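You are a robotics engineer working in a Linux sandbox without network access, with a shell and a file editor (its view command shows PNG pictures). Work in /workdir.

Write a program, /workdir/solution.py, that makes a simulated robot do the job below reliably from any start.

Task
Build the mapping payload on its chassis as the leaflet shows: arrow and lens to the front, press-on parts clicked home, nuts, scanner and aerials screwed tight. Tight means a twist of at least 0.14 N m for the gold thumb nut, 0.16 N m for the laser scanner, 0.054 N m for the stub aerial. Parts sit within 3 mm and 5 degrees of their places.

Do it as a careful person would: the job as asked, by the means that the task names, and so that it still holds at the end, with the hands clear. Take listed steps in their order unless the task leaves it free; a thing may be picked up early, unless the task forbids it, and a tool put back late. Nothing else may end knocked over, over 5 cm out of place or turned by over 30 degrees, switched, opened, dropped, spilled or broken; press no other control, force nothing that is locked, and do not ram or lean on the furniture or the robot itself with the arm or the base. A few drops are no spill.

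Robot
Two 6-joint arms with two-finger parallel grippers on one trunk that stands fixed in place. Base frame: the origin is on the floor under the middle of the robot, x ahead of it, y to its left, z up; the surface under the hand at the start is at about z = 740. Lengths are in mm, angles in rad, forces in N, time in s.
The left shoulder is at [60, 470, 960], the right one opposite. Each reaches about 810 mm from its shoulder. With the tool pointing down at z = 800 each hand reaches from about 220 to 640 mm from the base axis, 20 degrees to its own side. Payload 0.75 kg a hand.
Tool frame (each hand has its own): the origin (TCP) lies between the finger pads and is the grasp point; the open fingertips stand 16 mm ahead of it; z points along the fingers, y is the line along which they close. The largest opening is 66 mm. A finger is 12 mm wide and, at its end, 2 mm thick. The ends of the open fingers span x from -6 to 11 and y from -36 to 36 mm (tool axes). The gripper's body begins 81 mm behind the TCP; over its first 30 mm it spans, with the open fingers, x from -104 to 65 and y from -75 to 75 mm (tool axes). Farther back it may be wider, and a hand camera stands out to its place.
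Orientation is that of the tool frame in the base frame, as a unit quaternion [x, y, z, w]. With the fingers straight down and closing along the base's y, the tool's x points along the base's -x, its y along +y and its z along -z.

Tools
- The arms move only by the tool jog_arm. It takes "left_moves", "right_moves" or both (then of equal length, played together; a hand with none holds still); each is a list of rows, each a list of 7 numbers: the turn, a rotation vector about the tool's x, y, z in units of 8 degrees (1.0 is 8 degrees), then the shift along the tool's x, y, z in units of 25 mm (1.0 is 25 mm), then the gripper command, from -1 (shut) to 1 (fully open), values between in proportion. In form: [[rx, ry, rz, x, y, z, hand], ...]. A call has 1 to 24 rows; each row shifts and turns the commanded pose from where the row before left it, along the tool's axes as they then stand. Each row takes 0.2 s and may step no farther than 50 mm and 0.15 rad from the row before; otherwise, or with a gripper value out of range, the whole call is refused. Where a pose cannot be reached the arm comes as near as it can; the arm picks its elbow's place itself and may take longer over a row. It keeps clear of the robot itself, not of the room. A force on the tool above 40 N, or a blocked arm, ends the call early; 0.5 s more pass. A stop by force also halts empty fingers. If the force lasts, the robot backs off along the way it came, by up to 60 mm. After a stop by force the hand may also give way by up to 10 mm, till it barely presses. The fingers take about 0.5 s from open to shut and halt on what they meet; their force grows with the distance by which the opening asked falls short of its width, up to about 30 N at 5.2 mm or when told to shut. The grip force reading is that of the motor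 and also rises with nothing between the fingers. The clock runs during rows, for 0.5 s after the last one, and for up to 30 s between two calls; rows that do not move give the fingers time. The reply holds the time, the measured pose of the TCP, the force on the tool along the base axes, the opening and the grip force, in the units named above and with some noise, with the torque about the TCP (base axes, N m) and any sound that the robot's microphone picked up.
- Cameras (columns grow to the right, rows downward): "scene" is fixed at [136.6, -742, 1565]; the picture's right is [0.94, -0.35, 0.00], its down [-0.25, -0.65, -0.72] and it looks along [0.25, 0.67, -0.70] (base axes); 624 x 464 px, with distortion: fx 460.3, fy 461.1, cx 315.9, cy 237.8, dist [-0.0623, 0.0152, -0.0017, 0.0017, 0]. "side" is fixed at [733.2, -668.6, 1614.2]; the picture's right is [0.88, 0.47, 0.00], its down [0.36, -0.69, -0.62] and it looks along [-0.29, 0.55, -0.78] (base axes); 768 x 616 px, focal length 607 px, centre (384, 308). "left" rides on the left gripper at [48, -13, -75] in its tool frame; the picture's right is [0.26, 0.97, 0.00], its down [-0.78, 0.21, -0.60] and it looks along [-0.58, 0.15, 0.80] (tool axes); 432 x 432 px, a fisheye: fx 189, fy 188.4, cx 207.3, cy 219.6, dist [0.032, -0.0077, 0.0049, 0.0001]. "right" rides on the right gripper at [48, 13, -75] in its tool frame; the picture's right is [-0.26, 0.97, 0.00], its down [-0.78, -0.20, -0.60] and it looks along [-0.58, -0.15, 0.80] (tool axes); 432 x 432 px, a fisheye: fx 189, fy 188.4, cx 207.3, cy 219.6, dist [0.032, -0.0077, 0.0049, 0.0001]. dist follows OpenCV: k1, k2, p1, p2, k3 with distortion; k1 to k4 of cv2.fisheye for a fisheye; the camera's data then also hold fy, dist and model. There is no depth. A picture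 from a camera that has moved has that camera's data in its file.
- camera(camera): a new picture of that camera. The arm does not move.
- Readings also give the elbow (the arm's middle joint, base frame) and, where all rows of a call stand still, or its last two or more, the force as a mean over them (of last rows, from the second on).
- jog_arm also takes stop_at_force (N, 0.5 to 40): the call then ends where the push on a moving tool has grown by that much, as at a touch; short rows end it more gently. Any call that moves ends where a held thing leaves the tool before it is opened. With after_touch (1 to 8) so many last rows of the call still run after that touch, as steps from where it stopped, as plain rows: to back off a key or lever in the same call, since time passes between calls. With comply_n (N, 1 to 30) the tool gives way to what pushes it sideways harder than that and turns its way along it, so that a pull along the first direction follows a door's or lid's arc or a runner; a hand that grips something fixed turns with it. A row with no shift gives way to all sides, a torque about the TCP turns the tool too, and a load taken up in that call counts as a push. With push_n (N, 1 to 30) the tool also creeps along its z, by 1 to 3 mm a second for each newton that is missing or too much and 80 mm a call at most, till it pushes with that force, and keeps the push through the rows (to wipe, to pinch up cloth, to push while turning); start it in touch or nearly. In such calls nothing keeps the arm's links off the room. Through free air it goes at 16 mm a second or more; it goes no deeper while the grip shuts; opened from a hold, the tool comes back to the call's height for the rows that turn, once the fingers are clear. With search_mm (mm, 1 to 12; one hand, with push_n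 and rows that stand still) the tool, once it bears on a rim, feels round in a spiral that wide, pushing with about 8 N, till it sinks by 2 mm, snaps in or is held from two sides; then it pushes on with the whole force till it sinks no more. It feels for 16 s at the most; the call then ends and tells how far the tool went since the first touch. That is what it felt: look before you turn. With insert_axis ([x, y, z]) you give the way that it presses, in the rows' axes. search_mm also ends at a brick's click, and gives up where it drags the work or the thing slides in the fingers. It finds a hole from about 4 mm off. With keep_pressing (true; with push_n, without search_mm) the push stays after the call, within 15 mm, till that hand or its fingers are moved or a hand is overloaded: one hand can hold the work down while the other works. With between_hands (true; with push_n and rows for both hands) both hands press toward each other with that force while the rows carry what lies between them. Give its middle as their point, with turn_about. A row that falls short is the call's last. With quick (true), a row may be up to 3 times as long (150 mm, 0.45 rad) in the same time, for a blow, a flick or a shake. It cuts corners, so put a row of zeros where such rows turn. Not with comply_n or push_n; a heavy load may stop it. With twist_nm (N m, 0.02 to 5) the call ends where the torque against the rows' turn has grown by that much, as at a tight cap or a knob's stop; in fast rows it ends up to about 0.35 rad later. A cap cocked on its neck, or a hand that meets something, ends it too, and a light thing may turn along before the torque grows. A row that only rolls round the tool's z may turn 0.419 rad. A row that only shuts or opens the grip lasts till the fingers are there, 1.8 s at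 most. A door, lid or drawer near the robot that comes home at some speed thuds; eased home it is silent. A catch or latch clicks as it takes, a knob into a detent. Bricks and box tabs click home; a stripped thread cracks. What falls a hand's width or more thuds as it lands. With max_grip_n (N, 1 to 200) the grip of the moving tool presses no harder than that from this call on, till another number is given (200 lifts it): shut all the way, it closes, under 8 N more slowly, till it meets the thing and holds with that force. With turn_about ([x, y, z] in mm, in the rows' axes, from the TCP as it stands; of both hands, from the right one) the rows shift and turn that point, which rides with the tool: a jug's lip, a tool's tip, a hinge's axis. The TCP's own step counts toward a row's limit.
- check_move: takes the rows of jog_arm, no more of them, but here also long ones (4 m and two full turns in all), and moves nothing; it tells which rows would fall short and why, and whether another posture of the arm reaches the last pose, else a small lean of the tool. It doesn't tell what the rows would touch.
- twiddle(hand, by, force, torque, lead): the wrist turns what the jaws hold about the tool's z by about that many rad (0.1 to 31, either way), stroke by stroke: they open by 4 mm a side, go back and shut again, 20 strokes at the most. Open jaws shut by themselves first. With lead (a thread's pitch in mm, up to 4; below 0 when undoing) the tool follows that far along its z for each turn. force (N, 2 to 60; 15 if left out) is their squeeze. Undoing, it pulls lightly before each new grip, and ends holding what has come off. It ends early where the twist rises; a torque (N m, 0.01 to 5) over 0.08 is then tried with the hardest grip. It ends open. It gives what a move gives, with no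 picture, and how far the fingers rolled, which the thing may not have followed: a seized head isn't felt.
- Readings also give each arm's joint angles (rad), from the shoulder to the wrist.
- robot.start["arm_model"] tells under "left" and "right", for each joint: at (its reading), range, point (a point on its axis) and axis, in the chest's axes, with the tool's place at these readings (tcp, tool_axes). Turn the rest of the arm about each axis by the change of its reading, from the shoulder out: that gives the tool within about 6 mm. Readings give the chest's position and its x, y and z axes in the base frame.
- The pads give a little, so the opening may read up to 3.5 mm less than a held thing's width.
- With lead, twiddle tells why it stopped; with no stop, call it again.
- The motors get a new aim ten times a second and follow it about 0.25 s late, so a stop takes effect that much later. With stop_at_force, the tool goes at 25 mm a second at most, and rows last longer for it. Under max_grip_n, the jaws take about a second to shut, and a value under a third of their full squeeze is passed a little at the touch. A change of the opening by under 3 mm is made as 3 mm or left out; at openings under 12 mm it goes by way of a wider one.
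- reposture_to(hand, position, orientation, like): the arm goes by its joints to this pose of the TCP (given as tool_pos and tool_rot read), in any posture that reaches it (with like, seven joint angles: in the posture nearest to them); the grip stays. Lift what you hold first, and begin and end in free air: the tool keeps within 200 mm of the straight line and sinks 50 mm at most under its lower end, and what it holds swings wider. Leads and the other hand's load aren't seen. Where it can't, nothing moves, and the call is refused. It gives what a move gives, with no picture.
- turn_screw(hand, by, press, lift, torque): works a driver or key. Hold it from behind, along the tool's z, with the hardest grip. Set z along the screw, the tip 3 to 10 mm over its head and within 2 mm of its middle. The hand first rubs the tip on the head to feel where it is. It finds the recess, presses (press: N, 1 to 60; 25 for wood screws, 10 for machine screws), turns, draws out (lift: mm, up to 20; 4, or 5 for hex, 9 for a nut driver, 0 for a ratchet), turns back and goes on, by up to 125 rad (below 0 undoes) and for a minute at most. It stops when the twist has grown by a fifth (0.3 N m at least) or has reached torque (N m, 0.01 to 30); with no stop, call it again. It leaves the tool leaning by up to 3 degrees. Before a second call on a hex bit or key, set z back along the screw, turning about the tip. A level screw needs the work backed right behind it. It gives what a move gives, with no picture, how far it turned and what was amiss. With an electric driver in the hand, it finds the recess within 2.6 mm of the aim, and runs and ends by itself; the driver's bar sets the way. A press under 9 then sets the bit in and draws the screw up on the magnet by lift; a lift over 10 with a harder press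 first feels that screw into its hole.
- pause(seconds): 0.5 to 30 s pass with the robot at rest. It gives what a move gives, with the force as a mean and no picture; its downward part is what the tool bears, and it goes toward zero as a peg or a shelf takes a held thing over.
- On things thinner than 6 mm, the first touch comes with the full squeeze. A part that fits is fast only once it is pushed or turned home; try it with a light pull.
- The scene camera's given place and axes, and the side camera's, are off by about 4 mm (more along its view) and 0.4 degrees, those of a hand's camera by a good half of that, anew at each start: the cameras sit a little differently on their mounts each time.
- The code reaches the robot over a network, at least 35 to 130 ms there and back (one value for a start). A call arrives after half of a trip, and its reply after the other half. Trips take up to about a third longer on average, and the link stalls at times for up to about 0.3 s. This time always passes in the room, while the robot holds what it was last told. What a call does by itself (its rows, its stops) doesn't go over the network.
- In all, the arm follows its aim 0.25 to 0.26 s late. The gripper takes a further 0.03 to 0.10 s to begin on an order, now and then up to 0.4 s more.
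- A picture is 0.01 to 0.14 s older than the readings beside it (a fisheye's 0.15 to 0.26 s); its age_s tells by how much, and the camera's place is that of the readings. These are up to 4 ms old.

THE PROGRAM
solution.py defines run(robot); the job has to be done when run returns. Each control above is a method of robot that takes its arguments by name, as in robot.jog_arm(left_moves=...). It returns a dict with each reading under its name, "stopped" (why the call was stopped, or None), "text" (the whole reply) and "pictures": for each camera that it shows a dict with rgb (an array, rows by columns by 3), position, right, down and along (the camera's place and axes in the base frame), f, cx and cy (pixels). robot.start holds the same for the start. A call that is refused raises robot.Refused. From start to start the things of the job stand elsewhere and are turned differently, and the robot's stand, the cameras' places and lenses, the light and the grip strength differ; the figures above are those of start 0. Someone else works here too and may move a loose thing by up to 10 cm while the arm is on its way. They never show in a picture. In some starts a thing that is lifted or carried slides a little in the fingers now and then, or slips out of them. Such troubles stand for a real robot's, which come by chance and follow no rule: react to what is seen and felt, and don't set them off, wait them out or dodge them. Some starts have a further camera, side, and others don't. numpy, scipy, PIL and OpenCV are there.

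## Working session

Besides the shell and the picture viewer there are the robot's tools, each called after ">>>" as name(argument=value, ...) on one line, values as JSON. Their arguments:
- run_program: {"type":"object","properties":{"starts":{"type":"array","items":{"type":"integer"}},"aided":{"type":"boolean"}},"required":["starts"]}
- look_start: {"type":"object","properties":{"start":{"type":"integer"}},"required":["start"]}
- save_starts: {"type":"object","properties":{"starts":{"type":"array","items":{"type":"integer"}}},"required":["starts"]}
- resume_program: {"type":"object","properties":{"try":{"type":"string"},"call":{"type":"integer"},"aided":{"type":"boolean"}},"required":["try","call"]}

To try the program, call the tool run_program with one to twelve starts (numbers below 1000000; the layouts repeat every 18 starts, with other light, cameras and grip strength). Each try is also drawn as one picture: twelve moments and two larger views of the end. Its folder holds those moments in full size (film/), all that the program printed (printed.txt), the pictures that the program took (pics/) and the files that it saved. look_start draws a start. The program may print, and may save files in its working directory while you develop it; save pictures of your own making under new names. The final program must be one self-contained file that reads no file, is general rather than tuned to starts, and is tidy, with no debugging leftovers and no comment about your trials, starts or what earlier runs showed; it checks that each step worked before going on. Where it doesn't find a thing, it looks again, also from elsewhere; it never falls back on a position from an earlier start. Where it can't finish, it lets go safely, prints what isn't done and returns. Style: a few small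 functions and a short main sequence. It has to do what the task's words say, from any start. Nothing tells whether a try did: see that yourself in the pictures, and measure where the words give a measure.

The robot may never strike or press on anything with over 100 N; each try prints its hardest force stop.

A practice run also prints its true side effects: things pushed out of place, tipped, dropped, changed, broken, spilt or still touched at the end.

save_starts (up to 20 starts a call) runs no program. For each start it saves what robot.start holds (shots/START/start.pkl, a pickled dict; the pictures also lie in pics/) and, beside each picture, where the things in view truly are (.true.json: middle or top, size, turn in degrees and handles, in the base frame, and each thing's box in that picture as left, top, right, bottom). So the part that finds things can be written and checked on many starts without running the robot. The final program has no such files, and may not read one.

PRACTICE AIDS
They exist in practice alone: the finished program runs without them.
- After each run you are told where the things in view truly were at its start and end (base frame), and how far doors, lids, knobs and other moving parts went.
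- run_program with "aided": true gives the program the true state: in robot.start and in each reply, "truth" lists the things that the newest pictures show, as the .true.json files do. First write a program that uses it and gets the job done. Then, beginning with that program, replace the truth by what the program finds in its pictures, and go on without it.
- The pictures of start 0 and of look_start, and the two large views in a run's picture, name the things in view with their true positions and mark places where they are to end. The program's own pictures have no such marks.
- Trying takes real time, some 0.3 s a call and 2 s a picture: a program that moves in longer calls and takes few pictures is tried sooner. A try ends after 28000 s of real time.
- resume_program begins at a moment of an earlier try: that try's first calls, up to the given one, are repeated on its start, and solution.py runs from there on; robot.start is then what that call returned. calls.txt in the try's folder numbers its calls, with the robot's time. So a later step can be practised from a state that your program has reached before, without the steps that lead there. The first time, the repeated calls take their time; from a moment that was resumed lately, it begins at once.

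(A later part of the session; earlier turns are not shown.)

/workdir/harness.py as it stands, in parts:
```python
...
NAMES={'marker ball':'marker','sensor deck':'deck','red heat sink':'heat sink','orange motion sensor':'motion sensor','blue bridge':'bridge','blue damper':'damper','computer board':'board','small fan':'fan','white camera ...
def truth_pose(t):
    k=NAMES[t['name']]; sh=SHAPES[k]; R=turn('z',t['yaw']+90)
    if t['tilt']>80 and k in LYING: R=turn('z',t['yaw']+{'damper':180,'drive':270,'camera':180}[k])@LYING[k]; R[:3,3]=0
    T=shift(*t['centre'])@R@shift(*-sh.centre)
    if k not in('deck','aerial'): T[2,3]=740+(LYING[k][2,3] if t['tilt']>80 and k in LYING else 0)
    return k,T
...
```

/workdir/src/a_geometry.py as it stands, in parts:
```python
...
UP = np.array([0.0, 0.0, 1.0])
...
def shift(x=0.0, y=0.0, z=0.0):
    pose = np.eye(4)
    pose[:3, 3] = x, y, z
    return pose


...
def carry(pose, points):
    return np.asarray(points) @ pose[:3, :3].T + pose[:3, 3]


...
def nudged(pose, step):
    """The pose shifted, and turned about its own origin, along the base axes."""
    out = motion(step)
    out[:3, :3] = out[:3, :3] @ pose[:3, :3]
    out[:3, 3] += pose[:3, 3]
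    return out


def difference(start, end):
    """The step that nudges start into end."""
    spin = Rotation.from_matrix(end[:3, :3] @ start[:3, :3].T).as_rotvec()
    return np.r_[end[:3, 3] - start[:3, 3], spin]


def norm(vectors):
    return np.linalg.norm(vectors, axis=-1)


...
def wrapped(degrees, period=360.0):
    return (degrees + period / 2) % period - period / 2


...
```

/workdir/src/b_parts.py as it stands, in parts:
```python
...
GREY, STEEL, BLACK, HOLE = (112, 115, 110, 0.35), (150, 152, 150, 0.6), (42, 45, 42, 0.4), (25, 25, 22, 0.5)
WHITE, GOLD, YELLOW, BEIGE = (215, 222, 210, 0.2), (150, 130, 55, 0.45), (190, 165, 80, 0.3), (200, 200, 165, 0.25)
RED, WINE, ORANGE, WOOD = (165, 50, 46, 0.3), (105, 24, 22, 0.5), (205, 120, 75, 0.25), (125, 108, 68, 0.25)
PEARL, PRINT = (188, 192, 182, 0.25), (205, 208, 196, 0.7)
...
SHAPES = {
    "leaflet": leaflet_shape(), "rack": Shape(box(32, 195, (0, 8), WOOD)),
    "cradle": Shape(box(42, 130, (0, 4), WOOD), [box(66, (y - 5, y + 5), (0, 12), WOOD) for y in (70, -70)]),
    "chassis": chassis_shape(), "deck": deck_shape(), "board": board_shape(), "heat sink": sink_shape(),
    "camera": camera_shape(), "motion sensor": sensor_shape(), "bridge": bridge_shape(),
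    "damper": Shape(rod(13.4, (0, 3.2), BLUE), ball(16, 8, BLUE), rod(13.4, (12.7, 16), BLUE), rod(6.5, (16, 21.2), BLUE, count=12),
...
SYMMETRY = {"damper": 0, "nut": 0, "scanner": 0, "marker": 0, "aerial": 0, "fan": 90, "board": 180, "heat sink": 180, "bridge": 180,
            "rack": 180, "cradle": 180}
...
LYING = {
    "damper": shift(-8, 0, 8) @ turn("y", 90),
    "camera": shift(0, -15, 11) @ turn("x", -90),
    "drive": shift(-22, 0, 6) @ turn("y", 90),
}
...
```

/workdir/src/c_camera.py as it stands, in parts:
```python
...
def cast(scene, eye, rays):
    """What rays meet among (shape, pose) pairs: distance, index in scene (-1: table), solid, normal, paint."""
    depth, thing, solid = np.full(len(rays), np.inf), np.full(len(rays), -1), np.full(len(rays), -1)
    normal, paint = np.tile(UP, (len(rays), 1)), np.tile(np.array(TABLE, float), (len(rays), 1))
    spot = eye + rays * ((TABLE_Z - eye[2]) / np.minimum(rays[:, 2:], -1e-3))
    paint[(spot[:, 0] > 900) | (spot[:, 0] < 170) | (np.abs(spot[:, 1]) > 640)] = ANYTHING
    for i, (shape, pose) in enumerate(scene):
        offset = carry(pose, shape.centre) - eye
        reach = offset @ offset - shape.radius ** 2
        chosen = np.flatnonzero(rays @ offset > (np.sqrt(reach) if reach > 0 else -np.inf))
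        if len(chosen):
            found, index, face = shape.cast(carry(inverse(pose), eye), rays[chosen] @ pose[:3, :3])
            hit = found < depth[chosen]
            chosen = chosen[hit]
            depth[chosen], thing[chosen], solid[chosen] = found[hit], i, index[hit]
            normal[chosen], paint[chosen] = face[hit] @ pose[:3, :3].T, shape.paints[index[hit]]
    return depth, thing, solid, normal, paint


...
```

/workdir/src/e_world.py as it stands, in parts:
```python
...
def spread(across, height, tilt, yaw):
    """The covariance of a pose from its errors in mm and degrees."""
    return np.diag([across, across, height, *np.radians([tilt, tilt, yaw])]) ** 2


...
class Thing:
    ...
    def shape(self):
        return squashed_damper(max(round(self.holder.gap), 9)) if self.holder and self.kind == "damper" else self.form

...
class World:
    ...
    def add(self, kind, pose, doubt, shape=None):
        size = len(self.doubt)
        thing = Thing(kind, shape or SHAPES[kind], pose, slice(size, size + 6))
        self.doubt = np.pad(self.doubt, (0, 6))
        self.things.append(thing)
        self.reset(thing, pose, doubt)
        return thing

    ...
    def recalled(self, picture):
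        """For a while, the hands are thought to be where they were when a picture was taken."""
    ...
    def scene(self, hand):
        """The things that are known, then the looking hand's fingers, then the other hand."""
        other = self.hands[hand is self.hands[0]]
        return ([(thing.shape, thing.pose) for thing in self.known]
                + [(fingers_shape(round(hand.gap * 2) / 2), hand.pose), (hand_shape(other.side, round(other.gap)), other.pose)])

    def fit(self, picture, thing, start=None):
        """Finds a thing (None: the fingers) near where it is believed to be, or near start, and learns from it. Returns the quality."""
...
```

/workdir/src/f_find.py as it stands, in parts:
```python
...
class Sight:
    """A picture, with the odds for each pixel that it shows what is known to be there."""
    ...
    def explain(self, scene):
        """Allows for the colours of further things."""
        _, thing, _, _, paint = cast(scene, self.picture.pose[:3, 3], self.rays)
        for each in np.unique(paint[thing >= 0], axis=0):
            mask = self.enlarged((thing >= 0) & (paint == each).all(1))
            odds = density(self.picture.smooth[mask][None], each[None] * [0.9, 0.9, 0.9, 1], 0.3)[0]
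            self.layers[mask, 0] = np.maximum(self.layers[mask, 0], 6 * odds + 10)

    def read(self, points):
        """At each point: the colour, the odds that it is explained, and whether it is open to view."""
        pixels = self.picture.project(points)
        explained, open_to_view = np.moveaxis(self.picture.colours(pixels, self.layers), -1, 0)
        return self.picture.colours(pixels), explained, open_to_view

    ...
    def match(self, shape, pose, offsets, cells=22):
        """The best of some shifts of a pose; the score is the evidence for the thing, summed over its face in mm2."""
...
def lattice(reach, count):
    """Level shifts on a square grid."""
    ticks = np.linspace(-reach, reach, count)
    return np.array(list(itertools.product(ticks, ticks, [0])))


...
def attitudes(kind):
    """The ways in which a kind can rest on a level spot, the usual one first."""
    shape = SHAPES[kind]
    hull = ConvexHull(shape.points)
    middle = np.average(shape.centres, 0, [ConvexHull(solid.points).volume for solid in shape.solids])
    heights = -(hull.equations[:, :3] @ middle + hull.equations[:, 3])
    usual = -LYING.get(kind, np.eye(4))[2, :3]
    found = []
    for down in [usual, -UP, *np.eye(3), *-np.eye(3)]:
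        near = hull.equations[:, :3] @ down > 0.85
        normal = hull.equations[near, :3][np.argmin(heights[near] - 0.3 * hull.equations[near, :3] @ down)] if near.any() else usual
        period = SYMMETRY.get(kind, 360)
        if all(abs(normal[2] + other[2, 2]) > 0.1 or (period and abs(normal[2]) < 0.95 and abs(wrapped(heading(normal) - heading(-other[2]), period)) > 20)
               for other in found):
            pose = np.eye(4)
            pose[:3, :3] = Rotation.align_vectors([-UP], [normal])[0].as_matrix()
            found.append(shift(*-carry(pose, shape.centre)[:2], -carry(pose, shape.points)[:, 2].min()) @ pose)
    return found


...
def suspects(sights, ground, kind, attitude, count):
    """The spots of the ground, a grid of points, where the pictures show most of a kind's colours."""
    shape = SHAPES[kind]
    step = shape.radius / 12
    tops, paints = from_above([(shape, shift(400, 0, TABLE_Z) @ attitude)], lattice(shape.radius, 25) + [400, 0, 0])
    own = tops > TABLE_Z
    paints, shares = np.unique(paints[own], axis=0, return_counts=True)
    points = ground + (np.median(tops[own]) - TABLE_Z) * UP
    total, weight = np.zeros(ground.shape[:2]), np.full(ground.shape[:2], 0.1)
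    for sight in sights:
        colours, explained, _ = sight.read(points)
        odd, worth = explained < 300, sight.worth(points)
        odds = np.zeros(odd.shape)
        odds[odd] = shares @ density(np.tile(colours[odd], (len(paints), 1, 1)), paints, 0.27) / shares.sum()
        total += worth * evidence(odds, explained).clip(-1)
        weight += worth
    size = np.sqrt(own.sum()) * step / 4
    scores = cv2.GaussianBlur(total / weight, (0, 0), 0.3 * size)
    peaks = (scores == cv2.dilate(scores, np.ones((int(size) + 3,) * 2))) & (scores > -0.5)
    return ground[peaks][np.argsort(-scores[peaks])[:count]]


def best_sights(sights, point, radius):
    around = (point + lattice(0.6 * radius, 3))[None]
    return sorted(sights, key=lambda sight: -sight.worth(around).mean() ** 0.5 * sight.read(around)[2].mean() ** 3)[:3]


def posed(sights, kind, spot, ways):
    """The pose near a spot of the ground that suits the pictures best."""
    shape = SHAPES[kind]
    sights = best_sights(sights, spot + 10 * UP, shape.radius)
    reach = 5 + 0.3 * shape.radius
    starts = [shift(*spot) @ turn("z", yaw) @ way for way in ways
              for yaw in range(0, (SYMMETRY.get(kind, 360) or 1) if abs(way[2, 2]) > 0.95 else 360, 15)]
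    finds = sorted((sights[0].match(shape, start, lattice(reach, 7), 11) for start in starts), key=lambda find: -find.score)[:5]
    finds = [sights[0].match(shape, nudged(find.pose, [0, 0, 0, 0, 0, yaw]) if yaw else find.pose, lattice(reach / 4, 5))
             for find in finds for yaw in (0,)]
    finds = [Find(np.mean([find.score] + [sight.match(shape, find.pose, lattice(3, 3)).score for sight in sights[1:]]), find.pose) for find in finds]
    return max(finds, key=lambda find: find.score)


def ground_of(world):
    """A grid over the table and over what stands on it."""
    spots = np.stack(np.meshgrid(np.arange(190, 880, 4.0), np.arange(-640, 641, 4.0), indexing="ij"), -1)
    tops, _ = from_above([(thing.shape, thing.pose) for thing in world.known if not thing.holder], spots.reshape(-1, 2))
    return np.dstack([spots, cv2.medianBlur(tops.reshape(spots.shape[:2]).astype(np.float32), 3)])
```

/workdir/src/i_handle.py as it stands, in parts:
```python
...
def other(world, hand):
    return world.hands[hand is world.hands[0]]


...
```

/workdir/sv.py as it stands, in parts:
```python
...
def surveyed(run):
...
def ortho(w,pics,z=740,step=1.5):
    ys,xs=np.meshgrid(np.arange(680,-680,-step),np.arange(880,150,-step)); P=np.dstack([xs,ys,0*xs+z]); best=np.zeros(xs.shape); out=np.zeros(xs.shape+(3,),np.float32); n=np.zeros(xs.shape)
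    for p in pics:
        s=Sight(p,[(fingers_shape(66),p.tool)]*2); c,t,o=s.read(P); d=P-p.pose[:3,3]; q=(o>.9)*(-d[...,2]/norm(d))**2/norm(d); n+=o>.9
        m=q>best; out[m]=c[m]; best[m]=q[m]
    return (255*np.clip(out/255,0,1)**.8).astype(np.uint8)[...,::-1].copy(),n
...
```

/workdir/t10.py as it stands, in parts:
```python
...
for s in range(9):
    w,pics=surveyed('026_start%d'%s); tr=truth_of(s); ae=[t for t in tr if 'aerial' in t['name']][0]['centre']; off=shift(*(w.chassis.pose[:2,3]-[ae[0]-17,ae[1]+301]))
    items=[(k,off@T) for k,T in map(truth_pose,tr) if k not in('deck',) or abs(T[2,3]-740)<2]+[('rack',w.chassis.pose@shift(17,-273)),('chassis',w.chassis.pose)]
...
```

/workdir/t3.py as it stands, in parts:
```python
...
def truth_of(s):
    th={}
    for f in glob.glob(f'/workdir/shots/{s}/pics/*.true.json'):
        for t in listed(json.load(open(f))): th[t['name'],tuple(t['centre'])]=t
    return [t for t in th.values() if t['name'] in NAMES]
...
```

>>> run_program(starts=[9,10,11,12,13,14,15,16,17], aided=true)

```text
start 9: the program ran to its end; ended at 78 s after 37 calls; force stops 0; side effects: none; picture: runs/027_start9/film.png
truly, at the start (base frame, mm): sensor deck middle [600.0, 335.0, 783.0], turned -90.0 degrees; red heat sink middle [429.0, 576.0, 749.0], turned -131.0 degrees; orange motion sensor middle [301.0, 84.0, 750.0], turned -80.0 degrees; blue bridge middle [319.0, -365.0, 767.0], turned 96.0 degrees; blue damper middle [720.0, 309.0, 748.0], turned 157.0 degrees; blue damper middle [688.0, 249.0, 748.0], turned -25.0 degrees; blue damper middle [364.0, 393.0, 748.0], turned 21.0 degrees; blue damper middle [646.0, 136.0, 748.0], turned -92.0 degrees; computer board middle [497.0, 260.0, 748.0],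 turned 143.0 degrees; small fan middle [450.0, 342.0, 746.0], turned -70.0 degrees; white camera middle [386.0, -58.0, 751.0], turned 80.0 degrees; gold thumb nut middle [497.0, -176.0, 746.0], turned -72.0 degrees; gold thumb nut middle [358.0, -157.0, 746.0], turned 63.0 degrees; laser scanner middle [457.0, -357.0, 766.0], turned -62.0 degrees; red data drive middle [687.0, -179.0, 746.0], turned -94.0 degrees; stub aerial middle [522.0, -251.0, 787.0], turned -90.0 degrees
truly, at the end (base frame, mm): sensor deck middle [600.0, 335.0, 783.0], turned -90.0 degrees; red heat sink middle [429.0, 576.0, 749.0], turned -131.0 degrees; orange motion sensor middle [301.0, 84.0, 750.0], turned -80.0 degrees; blue bridge middle [319.0, -365.0, 767.0], turned 96.0 degrees; blue damper middle [720.0, 309.0, 748.0], turned 157.0 degrees; blue damper middle [688.0, 249.0, 748.0], turned -25.0 degrees; blue damper middle [364.0, 393.0, 748.0], turned 21.0 degrees; blue damper middle [646.0, 136.0, 748.0], turned -92.0 degrees; computer board middle [497.0, 260.0, 748.0], turned 143.0 degrees; small fan middle [450.0, 342.0, 746.0], turned -70.0 degrees; white camera middle [386.0, -58.0, 751.0], turned 80.0 degrees; gold thumb nut middle [497.0, -176.0, 746.0], turned -72.0 degrees; gold thumb nut middle [358.0, -157.0, 746.0], turned 63.0 degrees; laser scanner middle [457.0, -357.0, 766.0], turned -62.0 degrees; red data drive middle [687.0, -179.0, 746.0], turned -94.0 degrees; stub aerial middle [522.0, -251.0, 787.0], turned -90.0 degrees
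Traceback (most recent call last):
  File "solution.py", line 1765, in run
    try: experiment(rb)
         ~~~~~~~~~~^^^^
  File "solution.py", line 1773, in experiment
    find_chassis(w,h); note(w,'chassis',w.chassis.pose[:3,3]); calibrate(w,h); pics+=[(p.hand.side,p.joints,p.pose) for p in survey(w,h)]; park(w,h)
                                                                                                   ^^^^^^^^
AttributeError: 'Picture' object has no attribute 'joints'

start 10: the program ran to its end; ended at 80 s after 37 calls; force stops 0; side effects: none; picture: runs/027_start10/film.png
truly, at the start (base frame, mm): sensor deck middle [645.0, 381.0, 782.0], turned 93.0 degrees; red heat sink middle [344.0, 228.0, 749.0], turned 108.0 degrees; orange motion sensor middle [491.0, 402.0, 750.0], turned -146.0 degrees; blue bridge middle [683.0, -156.0, 767.0], turned -59.0 degrees; blue damper middle [551.0, 333.0, 748.0], turned 153.0 degrees; blue damper middle [551.0, 471.0, 748.0], turned 80.0 degrees; blue damper middle [333.0, 453.0, 748.0], turned 86.0 degrees; blue damper middle [470.0, 173.0, 748.0], turned 168.0 degrees; computer board middle [407.0, -51.0, 748.0], turned 79.0 degrees; small fan middle [666.0, 98.0, 746.0], turned 88.0 degrees; white camera middle [431.0, -264.0, 751.0], turned -32.0 degrees; gold thumb nut middle [507.0, -311.0, 746.0], turned -62.0 degrees; gold thumb nut middle [399.0, -315.0, 746.0], turned -65.0 degrees; laser scanner middle [388.0, -442.0, 766.0], turned -121.0 degrees; red data drive middle [456.0, -197.0, 746.0], turned 62.0 degrees; stub aerial middle [572.0, -301.0, 787.0], turned -90.0 degrees
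truly, at the end (base frame, mm): sensor deck middle [645.0, 381.0, 782.0], turned 93.0 degrees; red heat sink middle [344.0, 228.0, 749.0], turned 108.0 degrees; orange motion sensor middle [491.0, 402.0, 750.0], turned -146.0 degrees; blue bridge middle [683.0, -156.0, 767.0], turned -59.0 degrees; blue damper middle [551.0, 333.0, 748.0], turned 153.0 degrees; blue damper middle [551.0, 471.0, 748.0], turned 80.0 degrees; blue damper middle [333.0, 453.0, 748.0], turned 86.0 degrees; blue damper middle [470.0, 173.0, 748.0], turned 168.0 degrees; computer board middle [407.0, -51.0, 748.0], turned 79.0 degrees; small fan middle [666.0, 98.0, 746.0], turned 88.0 degrees; white camera middle [431.0, -264.0, 751.0], turned -32.0 degrees; gold thumb nut middle [507.0, -311.0, 746.0], turned -62.0 degrees; gold thumb nut middle [399.0, -315.0, 746.0], turned -65.0 degrees; laser scanner middle [388.0, -442.0, 766.0], turned -121.0 degrees; red data drive middle [456.0, -197.0, 746.0], turned 62.0 degrees; stub aerial middle [572.0, -301.0, 787.0], turned -90.0 degrees
Traceback (most recent call last):
  File "solution.py", line 1765, in run
    try: experiment(rb)
         ~~~~~~~~~~^^^^
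  File "solution.py", line 1773, in experiment
    find_chassis(w,h); note(w,'chassis',w.chassis.pose[:3,3]); calibrate(w,h); pics+=[(p.hand.side,p.joints,p.pose) for p in survey(w,h)]; park(w,h)
                                                                                                   ^^^^^^^^
AttributeError: 'Picture' object has no attribute 'joints'

start 11: the program ran to its end; ended at 80 s after 38 calls; force stops 0; side effects: none; picture: runs/027_start11/film.png
truly, at the start (base frame, mm): sensor deck middle [619.0, 170.0, 780.0], turned -42.0 degrees; red heat sink middle [431.0, 30.0, 749.0], turned 9.0 degrees; orange motion sensor middle [290.0, 63.0, 750.0], turned -26.0 degrees; blue bridge middle [604.0, -391.0, 767.0], turned -54.0 degrees; blue damper middle [293.0, 105.0, 748.0], turned 20.0 degrees; blue damper middle [523.0, -2.0, 748.0], turned -64.0 degrees; blue damper middle [410.0, 141.0, 748.0], turned 70.0 degrees; blue damper middle [288.0, -199.0, 748.0], turned 160.0 degrees; computer board middle [357.0, 254.0, 748.0], turned 120.0 degrees; small fan middle [580.0, -31.0, 746.0], turned -50.0 degrees; white camera middle [510.0, -599.0, 751.0], turned 90.0 degrees; gold thumb nut middle [302.0, -407.0, 746.0], turned -58.0 degrees; gold thumb nut middle [438.0, -390.0, 746.0], turned -84.0 degrees; laser scanner middle [333.0, -478.0, 766.0], turned -96.0 degrees; red data drive middle [389.0, -356.0, 746.0], turned 6.0 degrees; stub aerial middle [472.0, -451.0, 787.0], turned -90.0 degrees
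truly, at the end (base frame, mm): sensor deck middle [619.0, 170.0, 780.0], turned -42.0 degrees; red heat sink middle [431.0, 30.0, 749.0], turned 9.0 degrees; orange motion sensor middle [290.0, 63.0, 750.0], turned -26.0 degrees; blue bridge middle [604.0, -391.0, 767.0], turned -54.0 degrees; blue damper middle [293.0, 105.0, 748.0], turned 20.0 degrees; blue damper middle [523.0, -2.0, 748.0], turned -64.0 degrees; blue damper middle [410.0, 141.0, 748.0], turned 70.0 degrees; blue damper middle [288.0, -199.0, 748.0], turned 160.0 degrees; computer board middle [357.0, 254.0, 748.0], turned 120.0 degrees; small fan middle [580.0, -31.0, 746.0], turned -50.0 degrees; white camera middle [510.0, -599.0, 751.0], turned 90.0 degrees; gold thumb nut middle [302.0, -407.0, 746.0], turned -58.0 degrees; gold thumb nut middle [438.0, -390.0, 746.0], turned -84.0 degrees; laser scanner middle [333.0, -478.0, 766.0], turned -96.0 degrees; red data drive middle [389.0, -356.0, 746.0], turned 6.0 degrees; stub aerial middle [472.0, -451.0, 787.0], turned -90.0 degrees
Traceback (most recent call last):
  File "solution.py", line 1765, in run
    try: experiment(rb)
         ~~~~~~~~~~^^^^
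  File "solution.py", line 1773, in experiment
    find_chassis(w,h); note(w,'chassis',w.chassis.pose[:3,3]); calibrate(w,h); pics+=[(p.hand.side,p.joints,p.pose) for p in survey(w,h)]; park(w,h)
                                                                                                   ^^^^^^^^
AttributeError: 'Picture' object has no attribute 'joints'

start 12: the program ran to its end; ended at 76 s after 37 calls; force stops 0; side effects: none; picture: runs/027_start12/film.png
truly, at the start (base frame, mm): sensor deck middle [626.0, 202.0, 783.0], turned 64.0 degrees; red heat sink middle [279.0, 225.0, 749.0], turned 36.0 degrees; orange motion sensor middle [485.0, 280.0, 750.0], turned 94.0 degrees; blue bridge middle [624.0, -293.0, 767.0], turned 17.0 degrees; blue damper middle [377.0, 120.0, 748.0], turned 7.0 degrees; blue damper middle [396.0, 29.0, 748.0], turned 29.0 degrees; blue damper middle [445.0, 424.0, 748.0], turned -117.0 degrees; blue damper middle [422.0, 207.0, 748.0], turned -93.0 degrees; computer board middle [385.0, -100.0, 748.0], turned 3.0 degrees; small fan middle [318.0, 452.0, 746.0], turned -38.0 degrees; white camera middle [620.0, -20.0, 751.0], turned -116.0 degrees; gold thumb nut middle [429.0, -223.0, 746.0], turned -94.0 degrees; gold thumb nut middle [398.0, -362.0, 746.0], turned -122.0 degrees; laser scanner middle [502.0, -434.0, 766.0], turned -72.0 degrees; red data drive middle [293.0, -157.0, 746.0], turned -11.0 degrees; stub aerial middle [522.0, -301.0, 787.0], turned -90.0 degrees
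truly, at the end (base frame, mm): sensor deck middle [626.0, 202.0, 783.0], turned 64.0 degrees; red heat sink middle [279.0, 225.0, 749.0], turned 36.0 degrees; orange motion sensor middle [485.0, 280.0, 750.0], turned 94.0 degrees; blue bridge middle [624.0, -293.0, 767.0], turned 17.0 degrees; blue damper middle [377.0, 120.0, 748.0], turned 7.0 degrees; blue damper middle [396.0, 29.0, 748.0], turned 29.0 degrees; blue damper middle [445.0, 424.0, 748.0], turned -117.0 degrees; blue damper middle [422.0, 207.0, 748.0], turned -93.0 degrees; computer board middle [385.0, -100.0, 748.0], turned 3.0 degrees; small fan middle [318.0, 452.0, 746.0], turned -38.0 degrees; white camera middle [620.0, -20.0, 751.0], turned -116.0 degrees; gold thumb nut middle [429.0, -223.0, 746.0], turned -94.0 degrees; gold thumb nut middle [398.0, -362.0, 746.0], turned -122.0 degrees; laser scanner middle [502.0, -434.0, 766.0], turned -72.0 degrees; red data drive middle [293.0, -157.0, 746.0], turned -11.0 degrees; stub aerial middle [522.0, -301.0, 787.0], turned -90.0 degrees
Traceback (most recent call last):
  File "solution.py", line 1765, in run
    try: experiment(rb)
         ~~~~~~~~~~^^^^
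  File "solution.py", line 1773, in experiment
    find_chassis(w,h); note(w,'chassis',w.chassis.pose[:3,3]); calibrate(w,h); pics+=[(p.hand.side,p.joints,p.pose) for p in survey(w,h)]; park(w,h)
                                                                                                   ^^^^^^^^
AttributeError: 'Picture' object has no attribute 'joints'

start 13: the program ran to its end; ended at 79 s after 36 calls; force stops 0; side effects: none; picture: runs/027_start13/film.png
truly, at the start (base frame, mm): sensor deck middle [550.0, 235.0, 783.0], turned -90.0 degrees; red heat sink middle [338.0, -56.0, 749.0], turned 63.0 degrees; orange motion sensor middle [445.0, 420.0, 750.0], turned -5.0 degrees; blue bridge middle [567.0, -165.0, 767.0], turned -82.0 degrees; blue damper middle [324.0, 86.0, 748.0], turned -132.0 degrees; blue damper middle [366.0, 208.0, 748.0], turned 82.0 degrees; blue damper middle [399.0, 131.0, 748.0], turned -154.0 degrees; blue damper middle [405.0, 242.0, 748.0], turned 54.0 degrees; computer board middle [375.0, 358.0, 748.0], turned 178.0 degrees; small fan middle [268.0, 323.0, 746.0], turned -15.0 degrees; white camera middle [354.0, -249.0, 751.0], turned -6.0 degrees; gold thumb nut middle [445.0, -278.0, 746.0], turned -61.0 degrees; gold thumb nut middle [318.0, -296.0, 746.0], turned -119.0 degrees; laser scanner middle [284.0, -470.0, 766.0], turned 91.0 degrees; red data drive middle [469.0, -587.0, 746.0], turned -63.0 degrees; stub aerial middle [472.0, -351.0, 787.0], turned -90.0 degrees
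truly, at the end (base frame, mm): sensor deck middle [550.0, 235.0, 783.0], turned -90.0 degrees; red heat sink middle [338.0, -56.0, 749.0], turned 63.0 degrees; orange motion sensor middle [445.0, 420.0, 750.0], turned -5.0 degrees; blue bridge middle [567.0, -165.0, 767.0], turned -82.0 degrees; blue damper middle [324.0, 86.0, 748.0], turned -132.0 degrees; blue damper middle [366.0, 208.0, 748.0], turned 82.0 degrees; blue damper middle [399.0, 131.0, 748.0], turned -154.0 degrees; blue damper middle [405.0, 242.0, 748.0], turned 54.0 degrees; computer board middle [375.0, 358.0, 748.0], turned 178.0 degrees; small fan middle [268.0, 323.0, 746.0], turned -15.0 degrees; white camera middle [354.0, -249.0, 751.0], turned -6.0 degrees; gold thumb nut middle [445.0, -278.0, 746.0], turned -61.0 degrees; gold thumb nut middle [318.0, -296.0, 746.0], turned -119.0 degrees; laser scanner middle [284.0, -470.0, 766.0], turned 91.0 degrees; red data drive middle [469.0, -587.0, 746.0], turned -63.0 degrees; stub aerial middle [472.0, -351.0, 787.0], turned -90.0 degrees
Traceback (most recent call last):
  File "solution.py", line 1765, in run
    try: experiment(rb)
         ~~~~~~~~~~^^^^
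  File "solution.py", line 1773, in experiment
    find_chassis(w,h); note(w,'chassis',w.chassis.pose[:3,3]); calibrate(w,h); pics+=[(p.hand.side,p.joints,p.pose) for p in survey(w,h)]; park(w,h)
                                                                                                   ^^^^^^^^
AttributeError: 'Picture' object has no attribute 'joints'

start 14: the program ran to its end; ended at 76 s after 36 calls; force stops 0; side effects: none; picture: runs/027_start14/film.png
truly, at the start (base frame, mm): sensor deck middle [673.0, 316.0, 780.0], turned -32.0 degrees; red heat sink middle [316.0, 362.0, 749.0], turned -98.0 degrees; orange motion sensor middle [526.0, 203.0, 750.0], turned 75.0 degrees; blue bridge middle [623.0, -327.0, 767.0], turned 66.0 degrees; blue damper middle [561.0, 162.0, 748.0], turned -164.0 degrees; blue damper middle [655.0, 94.0, 748.0], turned 123.0 degrees; blue damper middle [509.0, 277.0, 748.0], turned -53.0 degrees; blue damper middle [389.0, 51.0, 748.0], turned 58.0 degrees; computer board middle [312.0, 239.0, 748.0], turned -165.0 degrees; small fan middle [324.0, 54.0, 746.0], turned -18.0 degrees; white camera middle [349.0, -14.0, 751.0], turned -127.0 degrees; gold thumb nut middle [369.0, -181.0, 746.0], turned -78.0 degrees; gold thumb nut middle [464.0, -406.0, 746.0], turned -92.0 degrees; laser scanner middle [396.0, -419.0, 766.0], turned -101.0 degrees; red data drive middle [395.0, -288.0, 746.0], turned 102.0 degrees; stub aerial middle [522.0, -301.0, 787.0], turned -90.0 degrees
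truly, at the end (base frame, mm): sensor deck middle [673.0, 316.0, 780.0], turned -32.0 degrees; red heat sink middle [316.0, 362.0, 749.0], turned -98.0 degrees; orange motion sensor middle [526.0, 203.0, 750.0], turned 75.0 degrees; blue bridge middle [623.0, -327.0, 767.0], turned 66.0 degrees; blue damper middle [561.0, 162.0, 748.0], turned -164.0 degrees; blue damper middle [655.0, 94.0, 748.0], turned 123.0 degrees; blue damper middle [509.0, 277.0, 748.0], turned -53.0 degrees; blue damper middle [389.0, 51.0, 748.0], turned 58.0 degrees; computer board middle [312.0, 239.0, 748.0], turned -165.0 degrees; small fan middle [324.0, 54.0, 746.0], turned -18.0 degrees; white camera middle [349.0, -14.0, 751.0], turned -127.0 degrees; gold thumb nut middle [369.0, -181.0, 746.0], turned -78.0 degrees; gold thumb nut middle [464.0, -406.0, 746.0], turned -92.0 degrees; laser scanner middle [396.0, -419.0, 766.0], turned -101.0 degrees; red data drive middle [395.0, -288.0, 746.0], turned 102.0 degrees; stub aerial middle [522.0, -301.0, 787.0], turned -90.0 degrees
Traceback (most recent call last):
  File "solution.py", line 1765, in run
    try: experiment(rb)
         ~~~~~~~~~~^^^^
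  File "solution.py", line 1773, in experiment
    find_chassis(w,h); note(w,'chassis',w.chassis.pose[:3,3]); calibrate(w,h); pics+=[(p.hand.side,p.joints,p.pose) for p in survey(w,h)]; park(w,h)
                                                                                                   ^^^^^^^^
AttributeError: 'Picture' object has no attribute 'joints'

start 15: the program ran to its end; ended at 78 s after 36 calls; force stops 0; side effects: none; picture: runs/027_start15/film.png
truly, at the start (base frame, mm): sensor deck middle [602.0, 95.0, 771.0], turned 80.0 degrees; red heat sink middle [570.0, 364.0, 749.0], turned -95.0 degrees; orange motion sensor middle [388.0, 282.0, 750.0], turned 8.0 degrees; blue bridge middle [457.0, -257.0, 767.0], turned -116.0 degrees; blue damper middle [397.0, 199.0, 748.0], turned 132.0 degrees; blue damper middle [327.0, 19.0, 748.0], turned 173.0 degrees; blue damper middle [608.0, 255.0, 748.0], turned 147.0 degrees; blue damper middle [471.0, 404.0, 748.0], turned 108.0 degrees; computer board middle [272.0, 420.0, 748.0], turned 168.0 degrees; small fan middle [216.0, 297.0, 746.0], turned -149.0 degrees; white camera middle [495.0, -467.0, 751.0], turned -89.0 degrees; gold thumb nut middle [273.0, -314.0, 746.0], turned -18.0 degrees; gold thumb nut middle [399.0, -364.0, 746.0], turned -92.0 degrees; laser scanner middle [298.0, -415.0, 766.0], turned -124.0 degrees; red data drive middle [355.0, -246.0, 746.0], turned 56.0 degrees; stub aerial middle [472.0, -351.0, 787.0], turned -90.0 degrees
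truly, at the end (base frame, mm): sensor deck middle [602.0, 95.0, 771.0], turned 80.0 degrees; red heat sink middle [570.0, 364.0, 749.0], turned -95.0 degrees; orange motion sensor middle [388.0, 282.0, 750.0], turned 8.0 degrees; blue bridge middle [457.0, -257.0, 767.0], turned -116.0 degrees; blue damper middle [397.0, 199.0, 748.0], turned 132.0 degrees; blue damper middle [327.0, 19.0, 748.0], turned 173.0 degrees; blue damper middle [608.0, 255.0, 748.0], turned 147.0 degrees; blue damper middle [471.0, 404.0, 748.0], turned 108.0 degrees; computer board middle [272.0, 420.0, 748.0], turned 168.0 degrees; small fan middle [216.0, 297.0, 746.0], turned -149.0 degrees; white camera middle [495.0, -467.0, 751.0], turned -89.0 degrees; gold thumb nut middle [273.0, -314.0, 746.0], turned -18.0 degrees; gold thumb nut middle [399.0, -364.0, 746.0], turned -92.0 degrees; laser scanner middle [298.0, -415.0, 766.0], turned -124.0 degrees; red data drive middle [355.0, -246.0, 746.0], turned 56.0 degrees; stub aerial middle [472.0, -351.0, 787.0], turned -90.0 degrees
Traceback (most recent call last):
  File "solution.py", line 1765, in run
    try: experiment(rb)
         ~~~~~~~~~~^^^^
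  File "solution.py", line 1773, in experiment
    find_chassis(w,h); note(w,'chassis',w.chassis.pose[:3,3]); calibrate(w,h); pics+=[(p.hand.side,p.joints,p.pose) for p in survey(w,h)]; park(w,h)
                                                                                                   ^^^^^^^^
AttributeError: 'Picture' object has no attribute 'joints'

start 16: the program ran to its end; ended at 77 s after 36 calls; force stops 0; side effects: none; picture: runs/027_start16/film.png
truly, at the start (base frame, mm): sensor deck middle [731.0, 248.0, 777.0], turned -10.0 degrees; red heat sink middle [412.0, 366.0, 749.0], turned 50.0 degrees; orange motion sensor middle [522.0, 331.0, 750.0], turned 124.0 degrees; blue bridge middle [683.0, -146.0, 767.0], turned -48.0 degrees; blue damper middle [439.0, 225.0, 748.0], turned 5.0 degrees; blue damper middle [463.0, 71.0, 748.0], turned -76.0 degrees; blue damper middle [588.0, 131.0, 748.0], turned -137.0 degrees; blue damper middle [615.0, 410.0, 748.0], turned 115.0 degrees; computer board middle [383.0, 80.0, 748.0], turned 167.0 degrees; small fan middle [522.0, 421.0, 746.0], turned -117.0 degrees; white camera middle [725.0, -330.0, 751.0], turned -89.0 degrees; gold thumb nut middle [533.0, -318.0, 746.0], turned -80.0 degrees; gold thumb nut middle [534.0, -395.0, 746.0], turned -112.0 degrees; laser scanner middle [402.0, -397.0, 766.0], turned 28.0 degrees; red data drive middle [642.0, -264.0, 746.0], turned -130.0 degrees; stub aerial middle [572.0, -351.0, 787.0], turned -90.0 degrees
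truly, at the end (base frame, mm): sensor deck middle [731.0, 248.0, 777.0], turned -10.0 degrees; red heat sink middle [412.0, 366.0, 749.0], turned 50.0 degrees; orange motion sensor middle [522.0, 331.0, 750.0], turned 124.0 degrees; blue bridge middle [683.0, -146.0, 767.0], turned -48.0 degrees; blue damper middle [439.0, 225.0, 748.0], turned 5.0 degrees; blue damper middle [463.0, 71.0, 748.0], turned -76.0 degrees; blue damper middle [588.0, 131.0, 748.0], turned -137.0 degrees; blue damper middle [615.0, 410.0, 748.0], turned 115.0 degrees; computer board middle [383.0, 80.0, 748.0], turned 167.0 degrees; small fan middle [522.0, 421.0, 746.0], turned -117.0 degrees; white camera middle [725.0, -330.0, 751.0], turned -89.0 degrees; gold thumb nut middle [533.0, -318.0, 746.0], turned -80.0 degrees; gold thumb nut middle [534.0, -395.0, 746.0], turned -112.0 degrees; laser scanner middle [402.0, -397.0, 766.0], turned 28.0 degrees; red data drive middle [642.0, -264.0, 746.0], turned -130.0 degrees; stub aerial middle [572.0, -351.0, 787.0], turned -90.0 degrees
Traceback (most recent call last):
  File "solution.py", line 1765, in run
    try: experiment(rb)
         ~~~~~~~~~~^^^^
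  File "solution.py", line 1773, in experiment
    find_chassis(w,h); note(w,'chassis',w.chassis.pose[:3,3]); calibrate(w,h); pics+=[(p.hand.side,p.joints,p.pose) for p in survey(w,h)]; park(w,h)
                                                                                                   ^^^^^^^^
AttributeError: 'Picture' object has no attribute 'joints'

start 17: the program ran to its end; ended at 77 s after 37 calls; force stops 0; side effects: none; picture: runs/027_start17/film.png
truly, at the start (base frame, mm): sensor deck middle [659.0, 197.0, 783.0], turned 93.0 degrees; red heat sink middle [455.0, 186.0, 749.0], turned 11.0 degrees; orange motion sensor middle [552.0, 118.0, 750.0], turned 12.0 degrees; blue bridge middle [632.0, -198.0, 767.0], turned -175.0 degrees; blue damper middle [550.0, 316.0, 748.0], turned -168.0 degrees; blue damper middle [349.0, 130.0, 748.0], turned -61.0 degrees; blue damper middle [387.0, 256.0, 748.0], turned 95.0 degrees; blue damper middle [424.0, 47.0, 748.0], turned 16.0 degrees; computer board middle [550.0, 189.0, 748.0], turned -61.0 degrees; small fan middle [519.0, 368.0, 746.0], turned 110.0 degrees; white camera middle [432.0, -508.0, 751.0], turned -140.0 degrees; gold thumb nut middle [395.0, -285.0, 746.0], turned -109.0 degrees; gold thumb nut middle [503.0, -292.0, 746.0], turned 99.0 degrees; laser scanner middle [413.0, -378.0, 766.0], turned -93.0 degrees; red data drive middle [669.0, -417.0, 746.0], turned -164.0 degrees; stub aerial middle [572.0, -351.0, 787.0], turned -90.0 degrees
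truly, at the end (base frame, mm): sensor deck middle [659.0, 197.0, 783.0], turned 93.0 degrees; red heat sink middle [455.0, 186.0, 749.0], turned 11.0 degrees; orange motion sensor middle [552.0, 118.0, 750.0], turned 12.0 degrees; blue bridge middle [632.0, -198.0, 767.0], turned -175.0 degrees; blue damper middle [550.0, 316.0, 748.0], turned -168.0 degrees; blue damper middle [349.0, 130.0, 748.0], turned -61.0 degrees; blue damper middle [387.0, 256.0, 748.0], turned 95.0 degrees; blue damper middle [424.0, 47.0, 748.0], turned 16.0 degrees; computer board middle [550.0, 189.0, 748.0], turned -61.0 degrees; small fan middle [519.0, 368.0, 746.0], turned 110.0 degrees; white camera middle [432.0, -508.0, 751.0], turned -140.0 degrees; gold thumb nut middle [395.0, -285.0, 746.0], turned -109.0 degrees; gold thumb nut middle [503.0, -292.0, 746.0], turned 99.0 degrees; laser scanner middle [413.0, -378.0, 766.0], turned -93.0 degrees; red data drive middle [669.0, -417.0, 746.0], turned -164.0 degrees; stub aerial middle [572.0, -351.0, 787.0], turned -90.0 degrees
Traceback (most recent call last):
  File "solution.py", line 1765, in run
    try: experiment(rb)
         ~~~~~~~~~~^^^^
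  File "solution.py", line 1773, in experiment
    find_chassis(w,h); note(w,'chassis',w.chassis.pose[:3,3]); calibrate(w,h); pics+=[(p.hand.side,p.joints,p.pose) for p in survey(w,h)]; park(w,h)
                                                                                                   ^^^^^^^^
AttributeError: 'Picture' object has no attribute 'joints'
```

```bash
cd /workdir && python3 - <<'E'
import re
p='src/b_parts.py'; s=open(p).read()
s=s.replace("(215, 222, 210, 0.2), (150, 130, 55, 0.45)","(215, 222, 210, 0.2), (150, 132, 62, 0.6)")
s=s.replace("(165, 50, 46, 0.3), (105, 24, 22, 0.5), (205, 120, 75, 0.25), (125, 108, 68, 0.25)","(170, 62, 58, 0.4), (100, 22, 20, 0.4), (200, 132, 90, 0.35), (132, 114, 69, 0.25)")
open(p,'w').write(s)
p='src/c_camera.py'; s=open(p).read()
s=s.replace("(spot[:, 0] < 170) | (np.abs(spot[:, 1]) > 640)","(spot[:, 0] < 190) | (np.abs(spot[:, 1]) > 630)")
open(p,'w').write(s)
p='src/f_find.py'; s=open(p).read()
s=s.replace("total, weight = np.zeros(ground.shape[:2]), np.full(ground.shape[:2], 0.1)","total, weight = np.full(ground.shape[:2], -0.1), np.full(ground.shape[:2], 0.1)")
s=s.replace('''    finds = [sights[0].match(shape, nudged(find.pose, [0, 0, 0, 0, 0, yaw]) if yaw else find.pose, lattice(reach / 4, 5))
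             for find in finds for yaw in (0,)]
''','''    finds = [sights[0].match(shape, find.pose, lattice(reach / 4, 5)) for find in finds]
''')
s=s.replace('''    usual = -LYING.get(kind, np.eye(4))[2, :3]
    found = []
    for down in [usual, -UP, *np.eye(3), *-np.eye(3)]:
        near = hull.equations[:, :3] @ down > 0.85
        normal = hull.equations[near, :3][np.argmin(heights[near] - 0.3 * hull.equations[near, :3] @ down)] if near.any() else usual
''','''    found = [LYING.get(kind, np.eye(4))]
    for down in [-UP, *np.eye(3), *-np.eye(3)]:
        near = hull.equations[:, :3] @ down > 0.85
        normal = hull.equations[near, :3][np.argmin(heights[near] - 0.3 * hull.equations[near, :3] @ down)] if near.any() else -found[0][2, :3]
''')
s=s.replace("if all(abs(normal[2] + other[2, 2]) > 0.1 or","if all(abs(normal[2] + other[2, 2]) > 0.3 or")
s=s.replace('''            found.append(shift(*-carry(pose, shape.centre)[:2], -carry(pose, shape.points)[:, 2].min()) @ pose)
    return found
''','''            found.append(shift(z=-carry(pose, shape.points)[:, 2].min()) @ pose)
    return [shift(*-carry(pose, shape.centre)[:2]) @ pose for pose in found]
''')
open(p,'w').write(s)
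E
cat > t9.py <<'E'
from sv import *
STOCK=[('leaflet',1),('rack',1),('cradle',1),('deck',1),('bridge',1),('scanner',1),('board',1),('heat sink',1),('fan',1),('drive',1),('aerial',2),('motion sensor',1),('damper',4),('camera',1),('nut',2),('marker',2)]
if len(sys.argv)<2:
    for k in SHAPES: print(k,[(-a[2,:3]).round(2).tolist() for a in attitudes(k)])
for run in sys.argv[1:]:
    w,pics=surveyed(run); t0=time.time(); sights=[]; truth=[truth_pose(t) for t in truth_of(int(run.split('start')[1]))]
    for p in pics:
        with w.recalled(p): sights.append(Sight(p,w.scene(p.hand)))
    line_=[]
    for kind,n in STOCK:
        if kind in('leaflet','deck','bridge'): ground=ground_of(w)
        way=attitudes(kind)[0]; sh=SHAPES[kind]
        finds=sorted([posed(sights,kind,s,[way]) for s in suspects(sights,ground,kind,way,n+2)],key=lambda f:-f.score); out=[]
        for i,f in enumerate(finds[:n+1]):
            c=[T for k,T in truth if k==kind]; bad=''
            if i<n:
                x=w.add(kind,f.pose,spread(4,1,1,8)); qs=[]
                for s in best_sights(sights,x.centre,sh.radius):
                    with w.recalled(s.picture): qs.append(w.fit(s.picture,x) or 0)
                for s in sights: s.explain([(sh,x.pose)])
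                if c and kind!='aerial':
                    T=min(c,key=lambda T:norm(carry(T,sh.centre)-x.centre)); d=x.centre-carry(T,sh.centre); yaw=wrapped(np.degrees(difference(T,x.pose)[5]),SYMMETRY.get(kind,360) or (360 if kind=='damper' else 1))
                    if norm(d)>14 or abs(yaw)>12: bad='!!%s%.0f'%(d.round(),yaw)
                out.append('%.0f/%.0f%s'%(f.score/sh.radius**2*10,max(qs)*10,bad))
            else: out.append('(%.0f)'%(f.score/sh.radius**2*10))
        line_.append(kind[:4]+' '+' '.join(out))
    print(run,'%.0fs'%(time.time()-t0),'; '.join(line_),flush=True)
E
python3 t9.py; (python3 t9.py 026_start{0,1,2,3} > /tmp/a.txt 2>&1 & python3 t9.py 026_start{4,5,6,7,8} > /tmp/b.txt 2>&1; wait); cat /tmp/a.txt /tmp/b.txt
```

```text
leaflet [[-0.0, -0.0, -1.0], [0.99, -0.0, 0.13], [-0.0, 1.0, -0.0], [0.48, -0.0, 0.87], [-0.87, -0.0, 0.49], [-0.0, -1.0, -0.0]]
rack [[-0.0, -0.0, -1.0], [1.0, -0.0, -0.0], [-0.0, 1.0, -0.0], [0.0, -0.0, 1.0]]
cradle [[-0.0, -0.0, -1.0], [1.0, -0.0, -0.0], [-0.0, 1.0, -0.0], [0.0, -0.0, 1.0]]
chassis [[-0.0, -0.0, -1.0], [0.87, -0.0, 0.49], [0.05, 0.89, 0.45], [0.28, 0.12, 0.95], [-0.97, -0.0, 0.25], [0.14, -0.89, 0.44]]
deck [[-0.0, -0.0, -1.0], [0.91, -0.0, 0.41], [-0.0, 1.0, -0.0], [0.0, -0.0, 1.0], [-0.91, -0.0, 0.41], [-0.0, -1.0, -0.0]]
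board [[-0.0, -0.0, -1.0], [1.0, -0.0, -0.0], [-0.0, 1.0, -0.0], [-0.41, -0.0, 0.91]]
heat sink [[-0.0, -0.0, -1.0], [1.0, -0.0, -0.0], [-0.0, 0.88, 0.48], [0.0, -0.0, 1.0]]
camera [[-0.0, 1.0, -0.0], [-0.0, -0.0, -1.0], [1.0, -0.0, -0.0], [0.0, -0.0, 1.0], [-1.0, -0.0, -0.0], [-0.0, -1.0, -0.0]]
motion sensor [[-0.0, -0.0, -1.0], [1.0, -0.0, -0.0], [-0.0, 1.0, -0.0], [0.0, -0.0, 1.0], [-1.0, -0.0, -0.0], [-0.0, -1.0, -0.0]]
bridge [[-0.0, -0.0, -1.0], [0.93, -0.0, -0.37], [-0.0, 1.0, -0.07], [0.0, -0.0, 1.0]]
damper [[1.0, -0.0, -0.0], [0.0, -0.0, -1.0], [0.0, -0.0, 1.0]]
fan [[-0.0, -0.0, -1.0], [1.0, -0.0, -0.0], [0.0, -0.0, 1.0]]
nut [[-0.0, -0.0, -1.0], [0.99, -0.13, 0.0], [0.0, -0.0, 1.0]]
scanner [[-0.0, -0.0, -1.0], [1.0, 0.09, 0.02], [0.0, -0.0, 1.0]]
marker [[-0.0, -0.0, -1.0], [0.9, -0.14, -0.41], [-0.05, -0.34, 0.94]]
drive [[1.0, -0.0, -0.0], [-0.0, -0.0, -1.0], [-0.0, 1.0, -0.0], [0.0, -0.0, 1.0], [-1.0, -0.0, 0.0], [-0.0, -1.0, -0.0]]
aerial [[-0.0, -0.0, -1.0], [0.97, -0.26, 0.0], [0.0, -0.0, 1.0]]
026_start0 9s leaf 3/4; rack 17/7 (10); crad 18/5; deck 11/5 (0); brid 31/7 (-4); scan 62/6 (7); boar 30/6 (11); heat 24/4 (-15); fan 58/7 (23); driv 11/7 (-16); aeri 9/6 9/6 (5); moti 15/6 (-23); damp 22/6 20/6 19/7 16/7; came 28/7 (4); nut 40/7 33/7; mark 39/6 37/6 (-0)
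026_start1 8s leaf 3/3; rack 14/7 (10); crad 22/6 (-5); deck 5/2!![-54. 552.  -8.]6 (2); brid 30/7 (-4); scan 55/5 (9); boar 35/6 (9); heat 32/5; fan 61/6 (19); driv -0/7 (-18); aeri 3/2 3/2 (1); moti 20/7 (-28); damp 24/5!![-6. -2. -0.]-170 23/6 18/7 15/5!![-8. -3. -0.]-178; came 28/6 (15); nut 27/7 -2/7 (-19); mark 34/5 30/6 (24)
026_start2 9s leaf 11/6; rack 14/5 (5); crad 13/5 (-5); deck 13/6 (5); brid 35/7 (-5); scan 64/5 (13); boar 38/6 (11); heat 38/5 (0); fan 69/6 (13); driv 17/6 (-5); aeri 7/6 7/6 (1); moti 10/6!![ 2. -2.  0.]-180 (-22); damp 25/6 21/6 20/6 5/6; came 31/6 (15); nut 37/6 29/6 (-13); mark 40/3 39/5 (35)
026_start3 9s leaf -1/3; rack 15/7 (9); crad 19/6; deck 3/3!![ 193. -338.   -8.]-57 (3); brid 27/6 (2); scan 61/6 (10); boar 42/7 (9); heat 32/4 (-12); fan 66/8 (16); driv 16/6 (-0); aeri 2/3 2/3 (1); moti 21/7!![-2.  1. -0.]-179 (-2); damp 29/7 25/7 24/7 23/7; came 34/7 (8); nut 38/7 16/7 (-2); mark 37/6 20/3 (19)
026_start4 9s leaf 1/3 (-1); rack 14/7 (8); crad 15/5; deck 11/6 (-0); brid 27/7 (-6); scan 52/5 (8); boar 36/6 (8); heat 30/5 (-14); fan 62/7 (27); driv 13/6 (-8); aeri 7/6 7/6 (3); moti 19/6 (-20); damp 26/6 23/6 11/7 4/6; came 29/7 (12); nut 28/7 23/7; mark 31/5 30/6 (3)
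026_start5 9s leaf 13/6; rack 15/6 (2); crad 2/2 (-5); deck 13/6 (6); brid 30/7 (-4); scan 60/6 (13); boar 39/6 (12); heat 38/5 (-17); fan 57/7 (14); driv 8/7 (-6); aeri 8/6 8/6 (1); moti 11/6 (-25); damp 26/5 21/5 17/5 10/3!![-12.  -4.   3.]162; came 32/6 (16); nut 38/7 33/7 (14); mark 41/5 36/4 (36)
026_start6 9s leaf 12/7; rack 17/7 (11); crad 25/6; deck 14/6 (1); brid 32/7 (-1); scan 52/6 (26); boar 16/3!![-98. 160.   0.]-34 (8); heat 23/5 (-10); fan 38/7!![ 497. -230.   38.]5 (23); driv 12/7 (-15); aeri 9/6 9/6 (3); moti 15/7!![-7. -3.  0.]-180 (-23); damp 30/6 23/5!![-10.  -3.  -0.]180 22/6 21/6; came 30/7 (21); nut 32/7 7/7 (-34); mark 40/6 34/6 (29)
026_start7 9s leaf 9/6 (-1); rack 12/6 (11); crad 22/5 (-4); deck 8/4!![-13.   5.  -8.]1 (6); brid 36/7 (-2); scan 61/5 (16); boar 13/2!![-138. -398.    0.]50 (10); heat 39/5; fan 61/7 (31); driv 14/7 (-4); aeri 7/6 7/6 (3); moti 17/7 (-14); damp 35/5!![-8.  6. -0.]-179 25/5!![-8.  0. -0.]-167 22/7 14/7; came 36/7 (17); nut 32/7 27/7 (-32); mark 35/2 32/4 (29)
026_start8 9s leaf 9/6; rack 14/7 (-2); crad -4/2; deck 14/6 (4); brid 27/6 (3); scan 55/6 (20); boar 41/6 (12); heat 34/4 (-10); fan 43/6 (37); driv 19/6 (-4); aeri 8/7 4/3 (3); moti 17/7 (-11); damp 26/7 25/6 23/6 20/5!![-2. -1.  0.]179; came 38/7 (15); nut 29/7 22/7 (8); mark 39/5 37/6 (22)
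```

```bash
cd /workdir && python3 - <<'E'
from sv import *
ims=[]
for r in (3,6,7,8):
    w,pics=surveyed('026_start%d'%r); im,n=ortho(w,pics,step=1.8)
    for t in truth_of(r):
        c=t['centre']; cv2.putText(im,NAMES[t['name']][:3],(int((680-c[1])/1.8)+6,int((880-c[0])/1.8)),0,.35,(0,0,255))
    ims.append(im)
cv2.imwrite('v/m.png',np.vstack([np.hstack(ims[:2]),np.hstack(ims[2:])]))
E
```

```text
(no output)
```

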